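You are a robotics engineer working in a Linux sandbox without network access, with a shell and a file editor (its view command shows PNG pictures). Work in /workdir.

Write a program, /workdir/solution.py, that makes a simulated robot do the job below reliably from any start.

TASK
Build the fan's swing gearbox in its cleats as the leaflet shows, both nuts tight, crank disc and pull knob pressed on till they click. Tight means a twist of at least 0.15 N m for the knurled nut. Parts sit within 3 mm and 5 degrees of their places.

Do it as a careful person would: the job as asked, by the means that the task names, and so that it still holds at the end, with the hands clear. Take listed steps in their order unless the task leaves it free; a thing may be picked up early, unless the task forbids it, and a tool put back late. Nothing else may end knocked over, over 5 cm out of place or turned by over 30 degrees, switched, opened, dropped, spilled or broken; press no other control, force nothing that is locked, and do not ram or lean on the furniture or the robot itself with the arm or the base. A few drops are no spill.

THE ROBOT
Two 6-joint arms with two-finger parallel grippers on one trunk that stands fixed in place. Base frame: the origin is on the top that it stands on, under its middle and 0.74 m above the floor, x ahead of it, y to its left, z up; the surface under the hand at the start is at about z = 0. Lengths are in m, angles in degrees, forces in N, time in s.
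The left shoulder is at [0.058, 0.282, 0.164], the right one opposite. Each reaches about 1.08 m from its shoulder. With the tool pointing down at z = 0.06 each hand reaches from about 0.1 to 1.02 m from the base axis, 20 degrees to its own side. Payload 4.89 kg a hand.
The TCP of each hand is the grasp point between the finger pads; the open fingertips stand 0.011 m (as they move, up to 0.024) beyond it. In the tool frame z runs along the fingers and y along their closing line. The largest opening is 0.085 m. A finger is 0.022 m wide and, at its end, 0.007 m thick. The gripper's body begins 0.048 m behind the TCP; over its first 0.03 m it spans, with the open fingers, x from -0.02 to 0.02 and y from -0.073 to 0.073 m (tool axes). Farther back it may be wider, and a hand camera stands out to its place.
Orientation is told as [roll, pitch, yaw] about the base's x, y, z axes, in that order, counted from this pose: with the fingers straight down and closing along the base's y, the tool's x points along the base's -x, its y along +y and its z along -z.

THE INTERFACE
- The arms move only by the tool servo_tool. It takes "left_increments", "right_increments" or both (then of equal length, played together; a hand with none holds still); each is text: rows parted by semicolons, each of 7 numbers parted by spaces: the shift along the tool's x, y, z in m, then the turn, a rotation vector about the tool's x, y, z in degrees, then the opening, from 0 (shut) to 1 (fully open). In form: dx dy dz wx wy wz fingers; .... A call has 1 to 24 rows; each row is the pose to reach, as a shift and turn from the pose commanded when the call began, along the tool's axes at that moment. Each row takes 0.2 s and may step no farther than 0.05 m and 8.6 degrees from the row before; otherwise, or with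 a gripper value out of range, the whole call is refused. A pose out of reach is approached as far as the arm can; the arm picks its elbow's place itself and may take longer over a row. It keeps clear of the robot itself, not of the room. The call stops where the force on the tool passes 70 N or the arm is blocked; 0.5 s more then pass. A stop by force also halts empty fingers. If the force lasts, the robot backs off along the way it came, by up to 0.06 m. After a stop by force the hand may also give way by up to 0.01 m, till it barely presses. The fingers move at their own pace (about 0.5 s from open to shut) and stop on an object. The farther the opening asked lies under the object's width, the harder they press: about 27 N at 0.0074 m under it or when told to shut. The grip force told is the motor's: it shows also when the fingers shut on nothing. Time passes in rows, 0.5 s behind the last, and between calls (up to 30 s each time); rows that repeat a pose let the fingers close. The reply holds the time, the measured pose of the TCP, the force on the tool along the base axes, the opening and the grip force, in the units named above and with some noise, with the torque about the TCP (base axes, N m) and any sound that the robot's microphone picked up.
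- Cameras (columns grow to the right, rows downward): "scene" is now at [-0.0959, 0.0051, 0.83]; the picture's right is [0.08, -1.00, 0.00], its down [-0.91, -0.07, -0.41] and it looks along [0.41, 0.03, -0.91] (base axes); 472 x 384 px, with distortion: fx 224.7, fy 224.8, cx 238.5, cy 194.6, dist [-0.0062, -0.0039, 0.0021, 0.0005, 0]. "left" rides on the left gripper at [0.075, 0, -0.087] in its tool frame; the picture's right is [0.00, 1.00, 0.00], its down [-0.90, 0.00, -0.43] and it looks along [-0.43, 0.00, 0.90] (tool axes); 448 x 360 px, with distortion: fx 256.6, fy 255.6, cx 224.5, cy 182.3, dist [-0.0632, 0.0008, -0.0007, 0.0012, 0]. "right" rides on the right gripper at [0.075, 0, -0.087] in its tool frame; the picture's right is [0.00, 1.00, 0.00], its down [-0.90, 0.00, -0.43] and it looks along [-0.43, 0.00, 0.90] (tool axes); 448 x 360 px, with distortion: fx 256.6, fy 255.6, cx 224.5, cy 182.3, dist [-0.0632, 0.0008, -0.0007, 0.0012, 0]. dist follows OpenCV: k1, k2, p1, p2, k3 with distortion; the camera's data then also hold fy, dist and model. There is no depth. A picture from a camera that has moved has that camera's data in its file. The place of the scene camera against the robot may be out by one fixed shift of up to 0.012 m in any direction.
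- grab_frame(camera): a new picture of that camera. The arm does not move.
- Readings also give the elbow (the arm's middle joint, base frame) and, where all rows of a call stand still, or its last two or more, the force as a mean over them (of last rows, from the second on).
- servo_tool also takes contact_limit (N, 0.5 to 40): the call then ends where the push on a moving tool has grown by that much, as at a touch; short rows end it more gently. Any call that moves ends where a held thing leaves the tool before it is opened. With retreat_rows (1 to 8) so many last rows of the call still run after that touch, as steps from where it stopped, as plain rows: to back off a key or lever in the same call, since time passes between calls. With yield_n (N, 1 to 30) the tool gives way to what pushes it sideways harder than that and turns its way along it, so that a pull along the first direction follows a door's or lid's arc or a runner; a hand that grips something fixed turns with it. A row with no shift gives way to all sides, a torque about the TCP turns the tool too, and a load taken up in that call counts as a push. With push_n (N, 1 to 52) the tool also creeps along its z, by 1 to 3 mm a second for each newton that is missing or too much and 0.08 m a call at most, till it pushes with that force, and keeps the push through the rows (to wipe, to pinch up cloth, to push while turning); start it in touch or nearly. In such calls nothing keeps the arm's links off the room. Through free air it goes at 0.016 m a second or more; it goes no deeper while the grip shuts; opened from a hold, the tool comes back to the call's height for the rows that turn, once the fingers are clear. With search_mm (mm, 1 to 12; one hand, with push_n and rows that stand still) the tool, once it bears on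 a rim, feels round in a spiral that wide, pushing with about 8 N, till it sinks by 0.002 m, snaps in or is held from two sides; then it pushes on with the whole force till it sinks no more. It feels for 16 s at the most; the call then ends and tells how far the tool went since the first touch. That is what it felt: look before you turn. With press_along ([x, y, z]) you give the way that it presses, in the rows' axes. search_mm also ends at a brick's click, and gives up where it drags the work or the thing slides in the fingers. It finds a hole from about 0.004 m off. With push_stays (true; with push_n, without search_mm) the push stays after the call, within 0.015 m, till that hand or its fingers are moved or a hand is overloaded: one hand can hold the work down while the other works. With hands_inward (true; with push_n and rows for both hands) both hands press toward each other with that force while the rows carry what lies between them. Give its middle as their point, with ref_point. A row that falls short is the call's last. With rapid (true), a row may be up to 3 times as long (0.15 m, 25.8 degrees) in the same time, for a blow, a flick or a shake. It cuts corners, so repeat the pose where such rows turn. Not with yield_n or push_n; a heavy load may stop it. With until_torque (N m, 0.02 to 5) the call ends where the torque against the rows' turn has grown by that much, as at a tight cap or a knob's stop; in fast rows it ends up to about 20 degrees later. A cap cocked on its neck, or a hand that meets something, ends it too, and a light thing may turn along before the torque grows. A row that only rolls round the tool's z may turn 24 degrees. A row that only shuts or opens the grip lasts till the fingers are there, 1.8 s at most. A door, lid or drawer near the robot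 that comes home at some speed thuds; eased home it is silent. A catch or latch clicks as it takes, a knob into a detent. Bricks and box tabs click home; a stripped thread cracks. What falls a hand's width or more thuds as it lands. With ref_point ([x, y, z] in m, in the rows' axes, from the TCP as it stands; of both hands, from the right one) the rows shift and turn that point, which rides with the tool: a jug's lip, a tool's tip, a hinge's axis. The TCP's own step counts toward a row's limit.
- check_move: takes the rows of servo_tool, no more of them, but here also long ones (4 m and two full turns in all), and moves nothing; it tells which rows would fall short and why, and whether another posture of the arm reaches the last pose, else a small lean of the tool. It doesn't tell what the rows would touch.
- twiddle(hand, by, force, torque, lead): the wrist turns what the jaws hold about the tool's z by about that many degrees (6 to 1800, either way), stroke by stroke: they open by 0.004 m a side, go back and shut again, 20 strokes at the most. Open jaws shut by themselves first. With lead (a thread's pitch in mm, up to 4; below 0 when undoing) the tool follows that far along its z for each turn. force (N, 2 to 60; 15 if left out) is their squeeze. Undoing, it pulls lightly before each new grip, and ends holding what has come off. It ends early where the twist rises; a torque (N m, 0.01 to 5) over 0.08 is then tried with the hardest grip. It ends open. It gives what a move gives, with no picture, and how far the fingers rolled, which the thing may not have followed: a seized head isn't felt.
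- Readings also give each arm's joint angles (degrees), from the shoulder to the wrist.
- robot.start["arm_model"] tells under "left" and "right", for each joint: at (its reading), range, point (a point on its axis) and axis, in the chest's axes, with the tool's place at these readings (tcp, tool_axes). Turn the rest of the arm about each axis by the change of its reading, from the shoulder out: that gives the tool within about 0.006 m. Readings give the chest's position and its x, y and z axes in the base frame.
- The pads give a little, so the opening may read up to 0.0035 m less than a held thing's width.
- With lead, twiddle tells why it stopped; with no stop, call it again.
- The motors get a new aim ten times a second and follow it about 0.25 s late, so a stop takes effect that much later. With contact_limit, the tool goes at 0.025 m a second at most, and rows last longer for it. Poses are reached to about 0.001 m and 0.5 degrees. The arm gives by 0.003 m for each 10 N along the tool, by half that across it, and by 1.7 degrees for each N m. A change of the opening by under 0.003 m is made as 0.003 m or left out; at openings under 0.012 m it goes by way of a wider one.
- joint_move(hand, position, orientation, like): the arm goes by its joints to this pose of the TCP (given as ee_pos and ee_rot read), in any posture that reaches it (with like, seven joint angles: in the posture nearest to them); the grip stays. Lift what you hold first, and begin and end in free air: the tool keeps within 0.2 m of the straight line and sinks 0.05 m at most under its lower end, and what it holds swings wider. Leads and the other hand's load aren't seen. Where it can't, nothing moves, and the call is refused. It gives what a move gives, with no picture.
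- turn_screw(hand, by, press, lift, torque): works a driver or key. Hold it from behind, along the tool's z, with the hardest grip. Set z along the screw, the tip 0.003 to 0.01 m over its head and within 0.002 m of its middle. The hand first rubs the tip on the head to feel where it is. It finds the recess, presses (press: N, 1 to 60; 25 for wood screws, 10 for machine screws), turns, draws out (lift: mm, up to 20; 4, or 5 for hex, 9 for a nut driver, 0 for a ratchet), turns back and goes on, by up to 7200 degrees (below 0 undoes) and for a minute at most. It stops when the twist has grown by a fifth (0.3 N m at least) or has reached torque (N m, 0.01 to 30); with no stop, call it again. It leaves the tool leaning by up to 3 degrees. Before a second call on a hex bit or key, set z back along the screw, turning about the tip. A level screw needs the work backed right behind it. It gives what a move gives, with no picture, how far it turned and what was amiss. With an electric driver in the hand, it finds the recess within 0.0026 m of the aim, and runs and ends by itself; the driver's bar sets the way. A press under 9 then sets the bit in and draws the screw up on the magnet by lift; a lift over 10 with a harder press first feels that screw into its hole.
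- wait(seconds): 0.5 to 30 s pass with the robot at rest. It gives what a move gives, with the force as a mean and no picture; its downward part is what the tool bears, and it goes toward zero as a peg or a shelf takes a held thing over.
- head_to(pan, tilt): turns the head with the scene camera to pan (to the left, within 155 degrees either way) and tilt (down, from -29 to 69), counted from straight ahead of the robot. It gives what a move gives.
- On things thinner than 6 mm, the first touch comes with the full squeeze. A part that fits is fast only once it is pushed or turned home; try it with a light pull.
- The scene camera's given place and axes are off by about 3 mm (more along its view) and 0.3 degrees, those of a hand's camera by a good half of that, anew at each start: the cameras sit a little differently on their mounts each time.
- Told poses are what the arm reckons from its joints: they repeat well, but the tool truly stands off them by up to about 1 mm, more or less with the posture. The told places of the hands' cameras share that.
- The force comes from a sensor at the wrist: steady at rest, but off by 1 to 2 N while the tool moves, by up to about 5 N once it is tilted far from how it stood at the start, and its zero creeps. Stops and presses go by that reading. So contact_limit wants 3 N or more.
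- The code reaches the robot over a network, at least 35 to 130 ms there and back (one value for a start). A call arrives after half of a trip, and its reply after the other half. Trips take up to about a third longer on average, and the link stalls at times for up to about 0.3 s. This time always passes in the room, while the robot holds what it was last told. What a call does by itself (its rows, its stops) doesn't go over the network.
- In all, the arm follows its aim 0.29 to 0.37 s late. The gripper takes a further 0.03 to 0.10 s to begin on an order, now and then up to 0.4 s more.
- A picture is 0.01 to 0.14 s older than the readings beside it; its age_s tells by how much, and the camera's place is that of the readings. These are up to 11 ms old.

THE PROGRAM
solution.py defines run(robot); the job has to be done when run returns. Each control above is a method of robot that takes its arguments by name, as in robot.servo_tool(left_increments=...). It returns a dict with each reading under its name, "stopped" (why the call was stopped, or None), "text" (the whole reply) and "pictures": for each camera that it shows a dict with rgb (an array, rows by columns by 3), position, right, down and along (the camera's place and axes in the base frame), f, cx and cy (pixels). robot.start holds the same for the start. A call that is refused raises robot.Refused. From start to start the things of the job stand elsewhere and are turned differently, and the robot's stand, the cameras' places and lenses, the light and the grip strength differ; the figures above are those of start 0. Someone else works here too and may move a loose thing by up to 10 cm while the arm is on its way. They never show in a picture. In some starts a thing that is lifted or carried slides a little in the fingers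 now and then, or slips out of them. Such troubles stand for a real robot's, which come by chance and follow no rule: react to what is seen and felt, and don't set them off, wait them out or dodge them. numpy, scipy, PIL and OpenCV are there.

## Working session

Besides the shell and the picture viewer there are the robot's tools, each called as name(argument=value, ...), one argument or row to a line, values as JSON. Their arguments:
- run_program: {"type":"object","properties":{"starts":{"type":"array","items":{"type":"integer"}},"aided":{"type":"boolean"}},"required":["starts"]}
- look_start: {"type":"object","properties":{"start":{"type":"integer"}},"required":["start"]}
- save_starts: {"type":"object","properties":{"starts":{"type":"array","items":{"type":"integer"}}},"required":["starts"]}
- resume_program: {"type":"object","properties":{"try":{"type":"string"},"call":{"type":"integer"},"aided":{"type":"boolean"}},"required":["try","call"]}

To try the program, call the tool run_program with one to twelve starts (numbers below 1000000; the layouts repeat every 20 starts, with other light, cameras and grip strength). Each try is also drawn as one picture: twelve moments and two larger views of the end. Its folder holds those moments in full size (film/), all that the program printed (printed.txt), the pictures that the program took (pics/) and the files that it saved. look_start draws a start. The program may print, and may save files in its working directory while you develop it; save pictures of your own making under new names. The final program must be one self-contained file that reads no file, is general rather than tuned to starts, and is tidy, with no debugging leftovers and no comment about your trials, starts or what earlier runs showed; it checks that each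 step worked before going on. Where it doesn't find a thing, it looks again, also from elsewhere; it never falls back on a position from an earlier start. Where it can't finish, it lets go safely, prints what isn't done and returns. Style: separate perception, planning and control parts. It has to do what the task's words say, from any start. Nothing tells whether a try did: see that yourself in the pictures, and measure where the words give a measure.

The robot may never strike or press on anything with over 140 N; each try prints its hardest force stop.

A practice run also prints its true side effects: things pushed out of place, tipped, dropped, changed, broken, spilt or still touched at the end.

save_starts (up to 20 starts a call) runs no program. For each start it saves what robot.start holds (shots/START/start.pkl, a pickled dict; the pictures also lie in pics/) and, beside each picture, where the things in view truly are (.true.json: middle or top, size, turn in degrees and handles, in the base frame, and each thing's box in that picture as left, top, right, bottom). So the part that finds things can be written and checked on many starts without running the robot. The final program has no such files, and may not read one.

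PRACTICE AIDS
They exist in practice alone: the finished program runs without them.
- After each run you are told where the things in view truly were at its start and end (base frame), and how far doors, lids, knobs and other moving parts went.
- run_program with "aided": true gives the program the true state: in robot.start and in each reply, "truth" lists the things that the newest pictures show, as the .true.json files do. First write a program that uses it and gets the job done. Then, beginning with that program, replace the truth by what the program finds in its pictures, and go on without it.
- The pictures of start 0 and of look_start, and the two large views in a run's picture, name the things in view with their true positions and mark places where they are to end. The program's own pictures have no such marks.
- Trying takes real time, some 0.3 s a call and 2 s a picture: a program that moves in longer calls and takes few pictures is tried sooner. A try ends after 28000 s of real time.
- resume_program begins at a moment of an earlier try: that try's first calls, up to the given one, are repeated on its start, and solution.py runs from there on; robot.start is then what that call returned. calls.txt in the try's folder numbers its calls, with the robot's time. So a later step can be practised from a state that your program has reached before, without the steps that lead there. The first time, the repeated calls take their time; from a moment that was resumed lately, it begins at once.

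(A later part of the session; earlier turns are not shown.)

run_program(
  starts=[1,2,3,4,5,6,7,9,11,13,15,17],
  aided=true,
)

```text
start 1: the program ran to its end; ended at 2040 s after 1960 calls; force stops 0; side effects: none; picture: runs/023_start1/film.png
truly, at the start (base frame, m): worm shaft middle [0.227, 0.185, 0.039], turned -90.0 degrees; bearing block middle [0.207, 0.25, 0.03], turned -90.0 degrees; bearing block middle [0.262, 0.25, 0.03], turned -90.0 degrees; large crank gear middle [0.322, 0.19, 0.047], turned -90.0 degrees; pinion spindle middle [0.327, 0.26, 0.05], turned -90.0 degrees; clutch ring middle [0.287, 0.32, 0.028], turned -90.0 degrees; gearbox cover middle [0.317, -0.085, 0.039], turned -90.0 degrees; knurled nut middle [0.207, -0.185, 0.031], turned -90.0 degrees; knurled nut middle [0.267, -0.185, 0.031], turned -90.0 degrees; crank disc middle [0.217, -0.06, 0.035], turned -90.0 degrees; pull knob middle [0.217, -0.12, 0.04], turned -90.0 degrees; leaflet middle [0.601, 0.048, 0.133], turned -91.0 degrees; blue job board middle [0.327, 0.065, 0.02], turned -90.0 degrees; gear case middle [0.242, 0.065, 0.05], turned -90.0 degrees
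truly, at the end (base frame, m): worm shaft middle [0.241, 0.097, 0.044], turned -90.0 degrees; large crank gear middle [0.242, 0.047, 0.053], turned -90.0 degrees; pinion spindle middle [0.242, 0.075, 0.055], turned -104.0 degrees; gearbox cover middle [0.242, 0.065, 0.051], turned -90.0 degrees; knurled nut middle [0.242, 0.12, 0.072], turned -120.0 degrees; knurled nut middle [0.242, 0.01, 0.072], turned -124.0 degrees; crank disc middle [0.249, 0.056, 0.079], turned -103.0 degrees; pull knob middle [0.217, -0.12, 0.04], turned -90.0 degrees; blue work shorts middle [0.49, -0.447, 0.004], its own corners (two of the hem, then the upper outer ends) [[0.254, -0.263, 0.002], [0.253, -0.274, 0.008], [0.731, -0.392, 0.007], [0.731, -0.388, -0.002]], the middle of its top edge [0.73, -0.587, 0.0], 53% lying open; leaflet middle [0.601, 0.048, 0.133], turned -91.0 degrees; blue job board middle [0.327, 0.065, 0.02], turned -90.0 degrees; gear case middle [0.242, 0.065, 0.05], turned -90.0 degrees
Stopped: the crank disc cannot be taken where it lies.
Not done: crank disc, pull knob.
 real 1821 cpu 168

start 2: the program ran to its end; ended at 1425 s after 967 calls; force stops 0; side effects: none; picture: runs/023_start2/film.png
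truly, at the start (base frame, m): worm shaft middle [0.227, 0.135, 0.039], turned -90.0 degrees; bearing block middle [0.207, 0.2, 0.03], turned -90.0 degrees; bearing block middle [0.262, 0.2, 0.03], turned -90.0 degrees; large crank gear middle [0.322, 0.14, 0.047], turned -90.0 degrees; pinion spindle middle [0.327, 0.21, 0.05], turned -90.0 degrees; worm wheel middle [0.217, 0.27, 0.032], turned -90.0 degrees; clutch ring middle [0.287, 0.27, 0.028], turned -90.0 degrees; gearbox cover middle [0.317, -0.135, 0.039], turned -90.0 degrees; knurled nut middle [0.207, -0.235, 0.031], turned -90.0 degrees; knurled nut middle [0.267, -0.235, 0.031], turned -90.0 degrees; crank disc middle [0.217, -0.11, 0.035], turned -90.0 degrees; pull knob middle [0.217, -0.17, 0.04], turned -90.0 degrees; leaflet middle [0.602, 0.016, 0.133], turned -90.0 degrees; blue job board middle [0.327, 0.015, 0.02], turned -90.0 degrees; gear case middle [0.242, 0.015, 0.05], turned -90.0 degrees
truly, at the end (base frame, m): worm shaft middle [0.241, 0.046, 0.044], turned -89.0 degrees; bearing block middle [0.223, 0.046, 0.053], turned -90.0 degrees; bearing block middle [0.261, 0.047, 0.053], turned -90.0 degrees; large crank gear middle [0.242, -0.003, 0.053], turned -89.0 degrees; pinion spindle middle [0.242, 0.025, 0.055], turned -89.0 degrees; worm wheel middle [0.242, 0.025, 0.047], turned -89.0 degrees; clutch ring middle [0.242, 0.025, 0.058], turned -89.0 degrees; gearbox cover middle [0.243, 0.015, 0.051], turned -90.0 degrees; knurled nut middle [0.242, 0.07, 0.072], turned -124.0 degrees; knurled nut middle [0.242, -0.04, 0.072], turned -139.0 degrees; crank disc middle [0.242, -0.003, 0.077], turned -90.0 degrees; pull knob middle [0.242, 0.025, 0.086], turned -90.0 degrees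; blue work shorts middle [0.49, -0.497, 0.004], its own corners (two of the hem, then the upper outer ends) [[0.254, -0.313, 0.002], [0.253, -0.324, 0.008], [0.731, -0.442, 0.007], [0.731, -0.438, -0.002]], the middle of its top edge [0.73, -0.637, 0.0], 53% lying open; leaflet middle [0.602, 0.016, 0.133], turned -90.0 degrees; blue job board middle [0.327, 0.015, 0.02], turned -90.0 degrees; gear case middle [0.242, 0.015, 0.05], turned -90.0 degrees
The gearbox is built.
 real 1302 cpu 80

start 3: the program ran to its end; ended at 1786 s after 2105 calls; force stops 0; side effects: none; picture: runs/023_start3/film.png
truly, at the start (base frame, m): worm shaft middle [0.177, 0.135, 0.039], turned -90.0 degrees; bearing block middle [0.157, 0.2, 0.03], turned -90.0 degrees; bearing block middle [0.212, 0.2, 0.03], turned -90.0 degrees; large crank gear middle [0.272, 0.14, 0.047], turned -90.0 degrees; pinion spindle middle [0.277, 0.21, 0.05], turned -90.0 degrees; worm wheel middle [0.167, 0.27, 0.032], turned -90.0 degrees; clutch ring middle [0.237, 0.27, 0.028], turned -90.0 degrees; gearbox cover middle [0.267, -0.135, 0.039], turned -90.0 degrees; knurled nut middle [0.157, -0.235, 0.031], turned -90.0 degrees; knurled nut middle [0.217, -0.235, 0.031], turned -90.0 degrees; crank disc middle [0.167, -0.11, 0.035], turned -90.0 degrees; pull knob middle [0.167, -0.17, 0.04], turned -90.0 degrees; leaflet middle [0.547, 0.015, 0.133], turned -90.0 degrees; blue job board middle [0.277, 0.015, 0.02], turned -90.0 degrees
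truly, at the end (base frame, m): worm shaft middle [0.192, 0.046, 0.044], turned 90.0 degrees; bearing block middle [0.173, 0.047, 0.053], turned -90.0 degrees; bearing block middle [0.211, 0.046, 0.053], turned -90.0 degrees; large crank gear middle [0.192, -0.003, 0.053], turned -90.0 degrees; pinion spindle middle [0.192, 0.025, 0.055], turned -91.0 degrees; worm wheel middle [0.192, 0.025, 0.047], turned -91.0 degrees; clutch ring middle [0.192, 0.025, 0.058], turned -18.0 degrees; gearbox cover middle [0.192, 0.015, 0.051], turned -90.0 degrees; knurled nut middle [0.192, 0.07, 0.072], turned -130.0 degrees; knurled nut middle [0.191, -0.04, 0.072], turned -120.0 degrees; crank disc middle [0.192, -0.003, 0.077], turned -90.0 degrees; pull knob middle [0.192, 0.025, 0.086], turned -90.0 degrees; blue work shorts middle [0.44, -0.497, 0.004], its own corners (two of the hem, then the upper outer ends) [[0.204, -0.313, 0.002], [0.203, -0.324, 0.008], [0.681, -0.442, 0.007], [0.681, -0.438, -0.002]], the middle of its top edge [0.68, -0.637, 0.0], 53% lying open; leaflet middle [0.547, 0.015, 0.133], turned -90.0 degrees; blue job board middle [0.277, 0.015, 0.02], turned -90.0 degrees
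The gearbox is built.
 real 1727 cpu 102

start 4: the program ran to its end; ended at 1805 s after 1691 calls; force stops 0; side effects: none; picture: runs/023_start4/film.png
truly, at the start (base frame, m): worm shaft middle [0.227, 0.085, 0.039], turned -90.0 degrees; bearing block middle [0.207, 0.15, 0.03], turned -90.0 degrees; bearing block middle [0.262, 0.15, 0.03], turned -90.0 degrees; large crank gear middle [0.322, 0.09, 0.047], turned -90.0 degrees; pinion spindle middle [0.327, 0.16, 0.05], turned -90.0 degrees; worm wheel middle [0.217, 0.22, 0.032], turned -90.0 degrees; clutch ring middle [0.287, 0.22, 0.028], turned -90.0 degrees; gearbox cover middle [0.317, -0.185, 0.039], turned -90.0 degrees; knurled nut middle [0.207, -0.285, 0.031], turned -90.0 degrees; knurled nut middle [0.267, -0.285, 0.031], turned -90.0 degrees; crank disc middle [0.217, -0.16, 0.035], turned -90.0 degrees; pull knob middle [0.217, -0.22, 0.04], turned -90.0 degrees; leaflet middle [0.597, -0.035, 0.133], turned -90.0 degrees; blue job board middle [0.327, -0.035, 0.02], turned -90.0 degrees; gear case middle [0.242, -0.035, 0.05], turned -90.0 degrees
truly, at the end (base frame, m): worm shaft middle [0.243, -0.003, 0.044], turned -91.0 degrees; bearing block middle [0.223, -0.003, 0.053], turned -91.0 degrees; bearing block middle [0.261, -0.003, 0.053], turned -90.0 degrees; large crank gear middle [0.242, -0.053, 0.053], turned -91.0 degrees; pinion spindle middle [0.242, -0.025, 0.055], turned -91.0 degrees; worm wheel middle [0.242, -0.025, 0.047], turned -91.0 degrees; clutch ring middle [0.242, -0.025, 0.058], turned -91.0 degrees; gearbox cover middle [0.242, -0.034, 0.051], turned -91.0 degrees; knurled nut middle [0.243, 0.02, 0.072], turned -128.0 degrees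; knurled nut middle [0.241, -0.09, 0.072], turned -114.0 degrees; crank disc middle [0.262, -0.175, 0.032], turned 83.0 degrees; pull knob middle [0.217, -0.22, 0.04], turned -90.0 degrees; blue work shorts middle [0.49, -0.547, 0.004], its own corners (two of the hem, then the upper outer ends) [[0.254, -0.363, 0.002], [0.253, -0.374, 0.008], [0.731, -0.492, 0.007], [0.731, -0.488, -0.002]], the middle of its top edge [0.73, -0.687, 0.0], 53% lying open; leaflet middle [0.597, -0.035, 0.133], turned -90.0 degrees; blue job board middle [0.327, -0.035, 0.02], turned -90.0 degrees; gear case middle [0.242, -0.035, 0.05], turned -91.0 degrees
Stopped: the crank disc would not go on.
Not done: crank disc, pull knob.
 real 1651 cpu 151

start 5: the program ran to its end; ended at 1548 s after 1764 calls; force stops 0; side effects: none; picture: runs/023_start5/film.png
truly, at the start (base frame, m): worm shaft middle [0.177, 0.135, 0.039], turned -90.0 degrees; bearing block middle [0.157, 0.2, 0.03], turned -90.0 degrees; bearing block middle [0.212, 0.2, 0.03], turned -90.0 degrees; large crank gear middle [0.272, 0.14, 0.047], turned -90.0 degrees; pinion spindle middle [0.277, 0.21, 0.05], turned -90.0 degrees; clutch ring middle [0.237, 0.27, 0.028], turned -90.0 degrees; gearbox cover middle [0.267, -0.135, 0.039], turned -90.0 degrees; knurled nut middle [0.157, -0.235, 0.031], turned -90.0 degrees; knurled nut middle [0.217, -0.235, 0.031], turned -90.0 degrees; crank disc middle [0.167, -0.11, 0.035], turned -90.0 degrees; pull knob middle [0.167, -0.17, 0.04], turned -90.0 degrees; leaflet middle [0.547, 0.015, 0.133], turned -90.0 degrees; blue job board middle [0.277, 0.015, 0.02], turned -90.0 degrees
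truly, at the end (base frame, m): worm shaft middle [0.192, 0.047, 0.044], turned -89.0 degrees; bearing block middle [0.173, 0.047, 0.053], turned -90.0 degrees; bearing block middle [0.211, 0.047, 0.053], turned -90.0 degrees; large crank gear middle [0.192, -0.002, 0.053], turned -90.0 degrees; pinion spindle middle [0.192, 0.026, 0.055], turned -89.0 degrees; worm wheel middle [0.192, 0.025, 0.047], turned -89.0 degrees; clutch ring middle [0.192, 0.025, 0.058], turned -89.0 degrees; gearbox cover middle [0.192, 0.015, 0.051], turned -90.0 degrees; knurled nut middle [0.192, 0.07, 0.072], turned -119.0 degrees; knurled nut middle [0.192, -0.04, 0.072], turned -124.0 degrees; crank disc middle [0.192, -0.002, 0.077], turned -90.0 degrees; pull knob middle [0.192, 0.026, 0.086], turned -90.0 degrees; blue work shorts middle [0.44, -0.496, 0.004], its own corners (two of the hem, then the upper outer ends) [[0.204, -0.313, 0.002], [0.203, -0.324, 0.008], [0.681, -0.442, 0.007], [0.681, -0.438, -0.002]], the middle of its top edge [0.681, -0.637, 0.0], 53% lying open; leaflet middle [0.547, 0.015, 0.133], turned -90.0 degrees; blue job board middle [0.277, 0.015, 0.02], turned -90.0 degrees
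The gearbox is built.
 real 1529 cpu 94

start 6: the program ran to its end; ended at 1532 s after 1216 calls; force stops 0; side effects: none; picture: runs/023_start6/film.png
truly, at the start (base frame, m): worm shaft middle [0.227, 0.085, 0.039], turned -90.0 degrees; bearing block middle [0.207, 0.15, 0.03], turned -90.0 degrees; bearing block middle [0.262, 0.15, 0.03], turned -90.0 degrees; large crank gear middle [0.322, 0.09, 0.047], turned -90.0 degrees; pinion spindle middle [0.327, 0.16, 0.05], turned -90.0 degrees; worm wheel middle [0.217, 0.22, 0.032], turned -90.0 degrees; clutch ring middle [0.287, 0.22, 0.028], turned -90.0 degrees; gearbox cover middle [0.317, -0.185, 0.039], turned -90.0 degrees; knurled nut middle [0.207, -0.285, 0.031], turned -90.0 degrees; knurled nut middle [0.267, -0.285, 0.031], turned -90.0 degrees; crank disc middle [0.217, -0.16, 0.035], turned -90.0 degrees; pull knob middle [0.217, -0.22, 0.04], turned -90.0 degrees; leaflet middle [0.597, -0.035, 0.133], turned -90.0 degrees; blue job board middle [0.327, -0.035, 0.02], turned -90.0 degrees; gear case middle [0.242, -0.035, 0.05], turned -90.0 degrees
truly, at the end (base frame, m): worm shaft middle [0.242, -0.003, 0.044], turned -90.0 degrees; bearing block middle [0.223, -0.003, 0.053], turned -90.0 degrees; bearing block middle [0.261, -0.003, 0.053], turned -90.0 degrees; large crank gear middle [0.242, -0.053, 0.053], turned -91.0 degrees; pinion spindle middle [0.242, -0.024, 0.055], turned -90.0 degrees; worm wheel middle [0.242, -0.024, 0.047], turned -90.0 degrees; clutch ring middle [0.242, -0.024, 0.058], turned -90.0 degrees; gearbox cover middle [0.242, -0.034, 0.051], turned -90.0 degrees; knurled nut middle [0.242, 0.02, 0.072], turned -121.0 degrees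; knurled nut middle [0.242, -0.09, 0.072], turned -119.0 degrees; crank disc middle [0.242, -0.053, 0.077], turned -89.0 degrees; pull knob middle [0.242, -0.024, 0.086], turned -90.0 degrees; blue work shorts middle [0.49, -0.547, 0.004], its own corners (two of the hem, then the upper outer ends) [[0.254, -0.363, 0.002], [0.253, -0.374, 0.008], [0.731, -0.492, 0.007], [0.731, -0.488, -0.002]], the middle of its top edge [0.73, -0.687, 0.0], 53% lying open; leaflet middle [0.597, -0.035, 0.133], turned -90.0 degrees; blue job board middle [0.327, -0.035, 0.02], turned -90.0 degrees; gear case middle [0.242, -0.035, 0.05], turned -90.0 degrees
The gearbox is built.
 real 1417 cpu 84

start 7: the program ran to its end; ended at 363 s after 229 calls; force stops 0; side effects: none; picture: runs/023_start7/film.png
truly, at the start (base frame, m): worm shaft middle [0.227, 0.085, 0.039], turned -90.0 degrees; bearing block middle [0.207, 0.15, 0.03], turned -90.0 degrees; bearing block middle [0.262, 0.15, 0.03], turned -90.0 degrees; large crank gear middle [0.322, 0.09, 0.047], turned -90.0 degrees; pinion spindle middle [0.327, 0.16, 0.05], turned -90.0 degrees; worm wheel middle [0.217, 0.22, 0.032], turned -90.0 degrees; clutch ring middle [0.287, 0.22, 0.028], turned -90.0 degrees; gearbox cover middle [0.317, -0.185, 0.039], turned -90.0 degrees; knurled nut middle [0.207, -0.285, 0.031], turned -90.0 degrees; knurled nut middle [0.267, -0.285, 0.031], turned -90.0 degrees; crank disc middle [0.217, -0.16, 0.035], turned -90.0 degrees; pull knob middle [0.217, -0.22, 0.04], turned -90.0 degrees; leaflet middle [0.597, -0.035, 0.133], turned -90.0 degrees; blue job board middle [0.327, -0.035, 0.02], turned -90.0 degrees
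truly, at the end (base frame, m): worm shaft middle [0.235, 0.037, 0.039], turned -83.0 degrees; bearing block middle [0.207, 0.15, 0.03], turned -90.0 degrees; bearing block middle [0.262, 0.15, 0.03], turned -90.0 degrees; large crank gear middle [0.322, 0.09, 0.047], turned -90.0 degrees; pinion spindle middle [0.327, 0.16, 0.05], turned -90.0 degrees; worm wheel middle [0.217, 0.22, 0.032], turned -90.0 degrees; clutch ring middle [0.287, 0.22, 0.028], turned -90.0 degrees; gearbox cover middle [0.376, -0.251, 0.039], turned -96.0 degrees; knurled nut middle [0.207, -0.285, 0.031], turned -90.0 degrees; knurled nut middle [0.267, -0.285, 0.031], turned -90.0 degrees; crank disc middle [0.217, -0.16, 0.035], turned -90.0 degrees; pull knob middle [0.217, -0.22, 0.04], turned -90.0 degrees; blue work shorts middle [0.49, -0.547, 0.004], its own corners (two of the hem, then the upper outer ends) [[0.254, -0.363, 0.002], [0.253, -0.374, 0.008], [0.731, -0.492, 0.007], [0.731, -0.488, -0.002]], the middle of its top edge [0.73, -0.687, 0.0], 53% lying open; leaflet middle [0.597, -0.035, 0.133], turned -90.0 degrees; blue job board middle [0.327, -0.035, 0.02], turned -90.0 degrees; gear case middle [0.242, -0.035, 0.05], turned -90.0 degrees
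Stopped: the worm shaft was not found.
Not done: worm shaft, bearing block, bearing block, large crank gear, pinion spindle, worm wheel, clutch ring, cover, knurled nut, knurled nut, crank disc, pull knob.
 real 414 cpu 105

start 9: the program ran to its end; ended at 1558 s after 1231 calls; force stops 0; side effects: none; picture: runs/023_start9/film.png
truly, at the start (base frame, m): worm shaft middle [0.227, 0.085, 0.039], turned -90.0 degrees; bearing block middle [0.207, 0.15, 0.03], turned -90.0 degrees; bearing block middle [0.262, 0.15, 0.03], turned -90.0 degrees; large crank gear middle [0.322, 0.09, 0.047], turned -90.0 degrees; pinion spindle middle [0.327, 0.16, 0.05], turned -90.0 degrees; worm wheel middle [0.217, 0.22, 0.032], turned -90.0 degrees; clutch ring middle [0.287, 0.22, 0.028], turned -90.0 degrees; gearbox cover middle [0.317, -0.185, 0.039], turned -90.0 degrees; knurled nut middle [0.207, -0.285, 0.031], turned -90.0 degrees; knurled nut middle [0.267, -0.285, 0.031], turned -90.0 degrees; crank disc middle [0.217, -0.16, 0.035], turned -90.0 degrees; pull knob middle [0.217, -0.22, 0.04], turned -90.0 degrees; leaflet middle [0.597, -0.035, 0.133], turned -90.0 degrees; blue job board middle [0.327, -0.035, 0.02], turned -90.0 degrees; gear case middle [0.242, -0.035, 0.05], turned -90.0 degrees
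truly, at the end (base frame, m): worm shaft middle [0.243, -0.003, 0.044], turned 90.0 degrees; bearing block middle [0.224, -0.003, 0.053], turned -90.0 degrees; bearing block middle [0.262, -0.003, 0.053], turned -90.0 degrees; large crank gear middle [0.243, -0.053, 0.053], turned -90.0 degrees; pinion spindle middle [0.243, -0.025, 0.055], turned -90.0 degrees; worm wheel middle [0.242, -0.025, 0.047], turned -90.0 degrees; clutch ring middle [0.242, -0.025, 0.058], turned -88.0 degrees; gearbox cover middle [0.243, -0.035, 0.051], turned -90.0 degrees; knurled nut middle [0.243, 0.02, 0.072], turned -24.0 degrees; knurled nut middle [0.243, -0.09, 0.072], turned -120.0 degrees; crank disc middle [0.243, -0.053, 0.077], turned -90.0 degrees; pull knob middle [0.243, -0.025, 0.086], turned -90.0 degrees; blue work shorts middle [0.49, -0.547, 0.004], its own corners (two of the hem, then the upper outer ends) [[0.254, -0.363, 0.002], [0.253, -0.374, 0.008], [0.731, -0.492, 0.007], [0.731, -0.488, -0.002]], the middle of its top edge [0.73, -0.687, 0.0], 53% lying open; leaflet middle [0.597, -0.035, 0.133], turned -90.0 degrees; blue job board middle [0.327, -0.035, 0.02], turned -90.0 degrees; gear case middle [0.243, -0.035, 0.05], turned -90.0 degrees
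The gearbox is built.
 real 1436 cpu 83

start 11: the program ran to its end; ended at 332 s after 230 calls; force stops 0; side effects: none; picture: runs/023_start11/film.png
truly, at the start (base frame, m): worm shaft middle [0.227, 0.085, 0.039], turned -90.0 degrees; bearing block middle [0.207, 0.15, 0.03], turned -90.0 degrees; bearing block middle [0.262, 0.15, 0.03], turned -90.0 degrees; large crank gear middle [0.322, 0.09, 0.047], turned -90.0 degrees; pinion spindle middle [0.327, 0.16, 0.05], turned -90.0 degrees; worm wheel middle [0.217, 0.22, 0.032], turned -90.0 degrees; clutch ring middle [0.287, 0.22, 0.028], turned -90.0 degrees; gearbox cover middle [0.317, -0.185, 0.039], turned -90.0 degrees; knurled nut middle [0.207, -0.285, 0.031], turned -90.0 degrees; knurled nut middle [0.267, -0.285, 0.031], turned -90.0 degrees; crank disc middle [0.217, -0.16, 0.035], turned -90.0 degrees; pull knob middle [0.217, -0.22, 0.04], turned -90.0 degrees; leaflet middle [0.597, -0.035, 0.133], turned -90.0 degrees; blue job board middle [0.327, -0.035, 0.02], turned -90.0 degrees; blue work shorts middle [0.49, -0.547, 0.004], its own corners (two of the hem, then the upper outer ends) [[0.254, -0.363, 0.002], [0.253, -0.374, 0.008], [0.731, -0.492, 0.007], [0.731, -0.488, -0.002]], the middle of its top edge [0.73, -0.687, 0.0], 53% lying open; gear case middle [0.242, -0.035, 0.05], turned -90.0 degrees
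truly, at the end (base frame, m): worm shaft middle [0.225, 0.04, 0.039], turned 70.0 degrees; bearing block middle [0.207, 0.15, 0.03], turned -90.0 degrees; bearing block middle [0.262, 0.15, 0.03], turned -90.0 degrees; large crank gear middle [0.322, 0.09, 0.047], turned -90.0 degrees; pinion spindle middle [0.327, 0.16, 0.05], turned -90.0 degrees; worm wheel middle [0.217, 0.22, 0.032], turned -90.0 degrees; clutch ring middle [0.287, 0.22, 0.028], turned -90.0 degrees; gearbox cover middle [0.317, -0.185, 0.039], turned -90.0 degrees; knurled nut middle [0.207, -0.285, 0.031], turned -90.0 degrees; knurled nut middle [0.267, -0.285, 0.031], turned -90.0 degrees; crank disc middle [0.217, -0.16, 0.035], turned -90.0 degrees; pull knob middle [0.217, -0.22, 0.04], turned -90.0 degrees; blue work shorts middle [0.49, -0.547, 0.004], its own corners (two of the hem, then the upper outer ends) [[0.254, -0.363, 0.002], [0.253, -0.374, 0.008], [0.731, -0.492, 0.007], [0.731, -0.488, -0.002]], the middle of its top edge [0.73, -0.687, 0.0], 53% lying open; leaflet middle [0.597, -0.035, 0.133], turned -90.0 degrees; blue job board middle [0.327, -0.035, 0.02], turned -90.0 degrees; gear case middle [0.242, -0.035, 0.05], turned -90.0 degrees
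Stopped: the worm shaft was not found.
Not done: worm shaft, bearing block, bearing block, large crank gear, pinion spindle, worm wheel, clutch ring, cover, knurled nut, knurled nut, crank disc, pull knob.
 real 379 cpu 90

start 13: the program ran to its end; ended at 1557 s after 1264 calls; force stops 0; side effects: none; picture: runs/023_start13/film.png
truly, at the start (base frame, m): worm shaft middle [0.227, 0.085, 0.039], turned -90.0 degrees; bearing block middle [0.207, 0.15, 0.03], turned -90.0 degrees; bearing block middle [0.262, 0.15, 0.03], turned -90.0 degrees; large crank gear middle [0.322, 0.09, 0.047], turned -90.0 degrees; pinion spindle middle [0.327, 0.16, 0.05], turned -90.0 degrees; worm wheel middle [0.217, 0.22, 0.032], turned -90.0 degrees; clutch ring middle [0.287, 0.22, 0.028], turned -90.0 degrees; gearbox cover middle [0.317, -0.185, 0.039], turned -90.0 degrees; knurled nut middle [0.207, -0.285, 0.031], turned -90.0 degrees; knurled nut middle [0.267, -0.285, 0.031], turned -90.0 degrees; crank disc middle [0.217, -0.16, 0.035], turned -90.0 degrees; pull knob middle [0.217, -0.22, 0.04], turned -90.0 degrees; leaflet middle [0.597, -0.035, 0.133], turned -90.0 degrees; blue job board middle [0.327, -0.035, 0.02], turned -90.0 degrees; gear case middle [0.242, -0.035, 0.05], turned -90.0 degrees
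truly, at the end (base frame, m): worm shaft middle [0.243, -0.003, 0.044], turned -90.0 degrees; bearing block middle [0.223, -0.003, 0.053], turned -90.0 degrees; bearing block middle [0.261, -0.003, 0.053], turned -90.0 degrees; large crank gear middle [0.242, -0.052, 0.053], turned -90.0 degrees; pinion spindle middle [0.242, -0.024, 0.055], turned -90.0 degrees; worm wheel middle [0.242, -0.025, 0.047], turned -90.0 degrees; clutch ring middle [0.242, -0.025, 0.058], turned -90.0 degrees; gearbox cover middle [0.242, -0.034, 0.051], turned -90.0 degrees; knurled nut middle [0.242, 0.02, 0.072], turned -126.0 degrees; knurled nut middle [0.242, -0.09, 0.072], turned -121.0 degrees; crank disc middle [0.242, -0.052, 0.077], turned -90.0 degrees; pull knob middle [0.242, -0.024, 0.086], turned -90.0 degrees; blue work shorts middle [0.49, -0.547, 0.004], its own corners (two of the hem, then the upper outer ends) [[0.254, -0.363, 0.002], [0.253, -0.374, 0.008], [0.731, -0.492, 0.007], [0.731, -0.488, -0.002]], the middle of its top edge [0.73, -0.687, 0.0], 53% lying open; leaflet middle [0.597, -0.035, 0.133], turned -90.0 degrees; blue job board middle [0.327, -0.035, 0.02], turned -90.0 degrees; gear case middle [0.242, -0.035, 0.05], turned -90.0 degrees
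The gearbox is built.
 real 1451 cpu 110

start 15: the program ran to its end; ended at 234 s after 170 calls; force stops 0; side effects: none; picture: runs/023_start15/film.png
truly, at the start (base frame, m): worm shaft middle [0.227, 0.085, 0.039], turned -90.0 degrees; bearing block middle [0.207, 0.15, 0.03], turned -90.0 degrees; bearing block middle [0.262, 0.15, 0.03], turned -90.0 degrees; large crank gear middle [0.322, 0.09, 0.047], turned -90.0 degrees; pinion spindle middle [0.327, 0.16, 0.05], turned -90.0 degrees; worm wheel middle [0.217, 0.22, 0.032], turned -90.0 degrees; clutch ring middle [0.287, 0.22, 0.028], turned -90.0 degrees; gearbox cover middle [0.317, -0.185, 0.039], turned -90.0 degrees; knurled nut middle [0.207, -0.285, 0.031], turned -90.0 degrees; knurled nut middle [0.267, -0.285, 0.031], turned -90.0 degrees; crank disc middle [0.217, -0.16, 0.035], turned -90.0 degrees; pull knob middle [0.217, -0.22, 0.04], turned -90.0 degrees; leaflet middle [0.597, -0.035, 0.133], turned -90.0 degrees; blue job board middle [0.327, -0.035, 0.02], turned -90.0 degrees
truly, at the end (base frame, m): worm shaft middle [0.244, 0.052, 0.03], turned 68.0 degrees; bearing block middle [0.207, 0.15, 0.03], turned -90.0 degrees; bearing block middle [0.262, 0.15, 0.03], turned -90.0 degrees; large crank gear middle [0.322, 0.09, 0.047], turned -90.0 degrees; pinion spindle middle [0.327, 0.16, 0.05], turned -90.0 degrees; worm wheel middle [0.217, 0.22, 0.032], turned -90.0 degrees; clutch ring middle [0.287, 0.22, 0.028], turned -90.0 degrees; gearbox cover middle [0.317, -0.185, 0.039], turned -90.0 degrees; knurled nut middle [0.207, -0.285, 0.031], turned -90.0 degrees; knurled nut middle [0.267, -0.285, 0.031], turned -90.0 degrees; crank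 disc middle [0.217, -0.16, 0.035], turned -90.0 degrees; pull knob middle [0.217, -0.22, 0.04], turned -90.0 degrees; blue work shorts middle [0.49, -0.547, 0.004], its own corners (two of the hem, then the upper outer ends) [[0.254, -0.363, 0.002], [0.253, -0.374, 0.008], [0.731, -0.492, 0.007], [0.731, -0.488, -0.002]], the middle of its top edge [0.73, -0.687, 0.0], 53% lying open; leaflet middle [0.597, -0.035, 0.133], turned -90.0 degrees; blue job board middle [0.327, -0.035, 0.02], turned -90.0 degrees; gear case middle [0.242, -0.035, 0.05], turned -90.0 degrees
Stopped: the worm shaft cannot be taken where it lies.
Not done: worm shaft, bearing block, bearing block, large crank gear, pinion spindle, worm wheel, clutch ring, cover, knurled nut, knurled nut, crank disc, pull knob.
 real 251 cpu 40

start 17: the program ran to its end; ended at 1832 s after 1482 calls; force stops 0; side effects: none; picture: runs/023_start17/film.png
truly, at the start (base frame, m): worm shaft middle [0.227, 0.085, 0.039], turned -90.0 degrees; bearing block middle [0.207, 0.15, 0.03], turned -90.0 degrees; bearing block middle [0.262, 0.15, 0.03], turned -90.0 degrees; large crank gear middle [0.322, 0.09, 0.047], turned -90.0 degrees; pinion spindle middle [0.327, 0.16, 0.05], turned -90.0 degrees; worm wheel middle [0.217, 0.22, 0.032], turned -90.0 degrees; clutch ring middle [0.287, 0.22, 0.028], turned -90.0 degrees; gearbox cover middle [0.317, -0.185, 0.039], turned -90.0 degrees; knurled nut middle [0.207, -0.285, 0.031], turned -90.0 degrees; knurled nut middle [0.267, -0.285, 0.031], turned -90.0 degrees; crank disc middle [0.217, -0.16, 0.035], turned -90.0 degrees; pull knob middle [0.217, -0.22, 0.04], turned -90.0 degrees; leaflet middle [0.597, -0.035, 0.133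], turned -90.0 degrees; blue work shorts middle [0.49, -0.547, 0.004], its own corners (two of the hem, then the upper outer ends) [[0.254, -0.363, 0.002], [0.253, -0.374, 0.008], [0.731, -0.492, 0.007], [0.731, -0.488, -0.002]], the middle of its top edge [0.73, -0.687, 0.0], 53% lying open
truly, at the end (base frame, m): worm shaft middle [0.243, -0.003, 0.044], turned -90.0 degrees; bearing block middle [0.224, -0.003, 0.053], turned -90.0 degrees; bearing block middle [0.262, -0.003, 0.053], turned -91.0 degrees; large crank gear middle [0.242, -0.053, 0.053], turned -91.0 degrees; pinion spindle middle [0.242, -0.025, 0.055], turned -69.0 degrees; worm wheel middle [0.242, -0.025, 0.047], turned -90.0 degrees; clutch ring middle [0.242, -0.025, 0.058], turned -91.0 degrees; gearbox cover middle [0.243, -0.035, 0.051], turned -90.0 degrees; knurled nut middle [0.243, 0.02, 0.072], turned -120.0 degrees; knurled nut middle [0.242, -0.09, 0.072], turned -124.0 degrees; crank disc middle [0.242, -0.053, 0.077], turned -90.0 degrees; pull knob middle [0.242, -0.025, 0.086], turned -89.0 degrees; blue work shorts middle [0.49, -0.547, 0.004], its own corners (two of the hem, then the upper outer ends) [[0.254, -0.363, 0.002], [0.253, -0.374, 0.008], [0.731, -0.492, 0.007], [0.731, -0.488, -0.002]], the middle of its top edge [0.73, -0.687, 0.0], 53% lying open; leaflet middle [0.597, -0.035, 0.133], turned -90.0 degrees; blue job board middle [0.327, -0.035, 0.02], turned -90.0 degrees; gear case middle [0.242, -0.035, 0.05], turned -90.0 degrees
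The gearbox is built.
 real 1640 cpu 131
```

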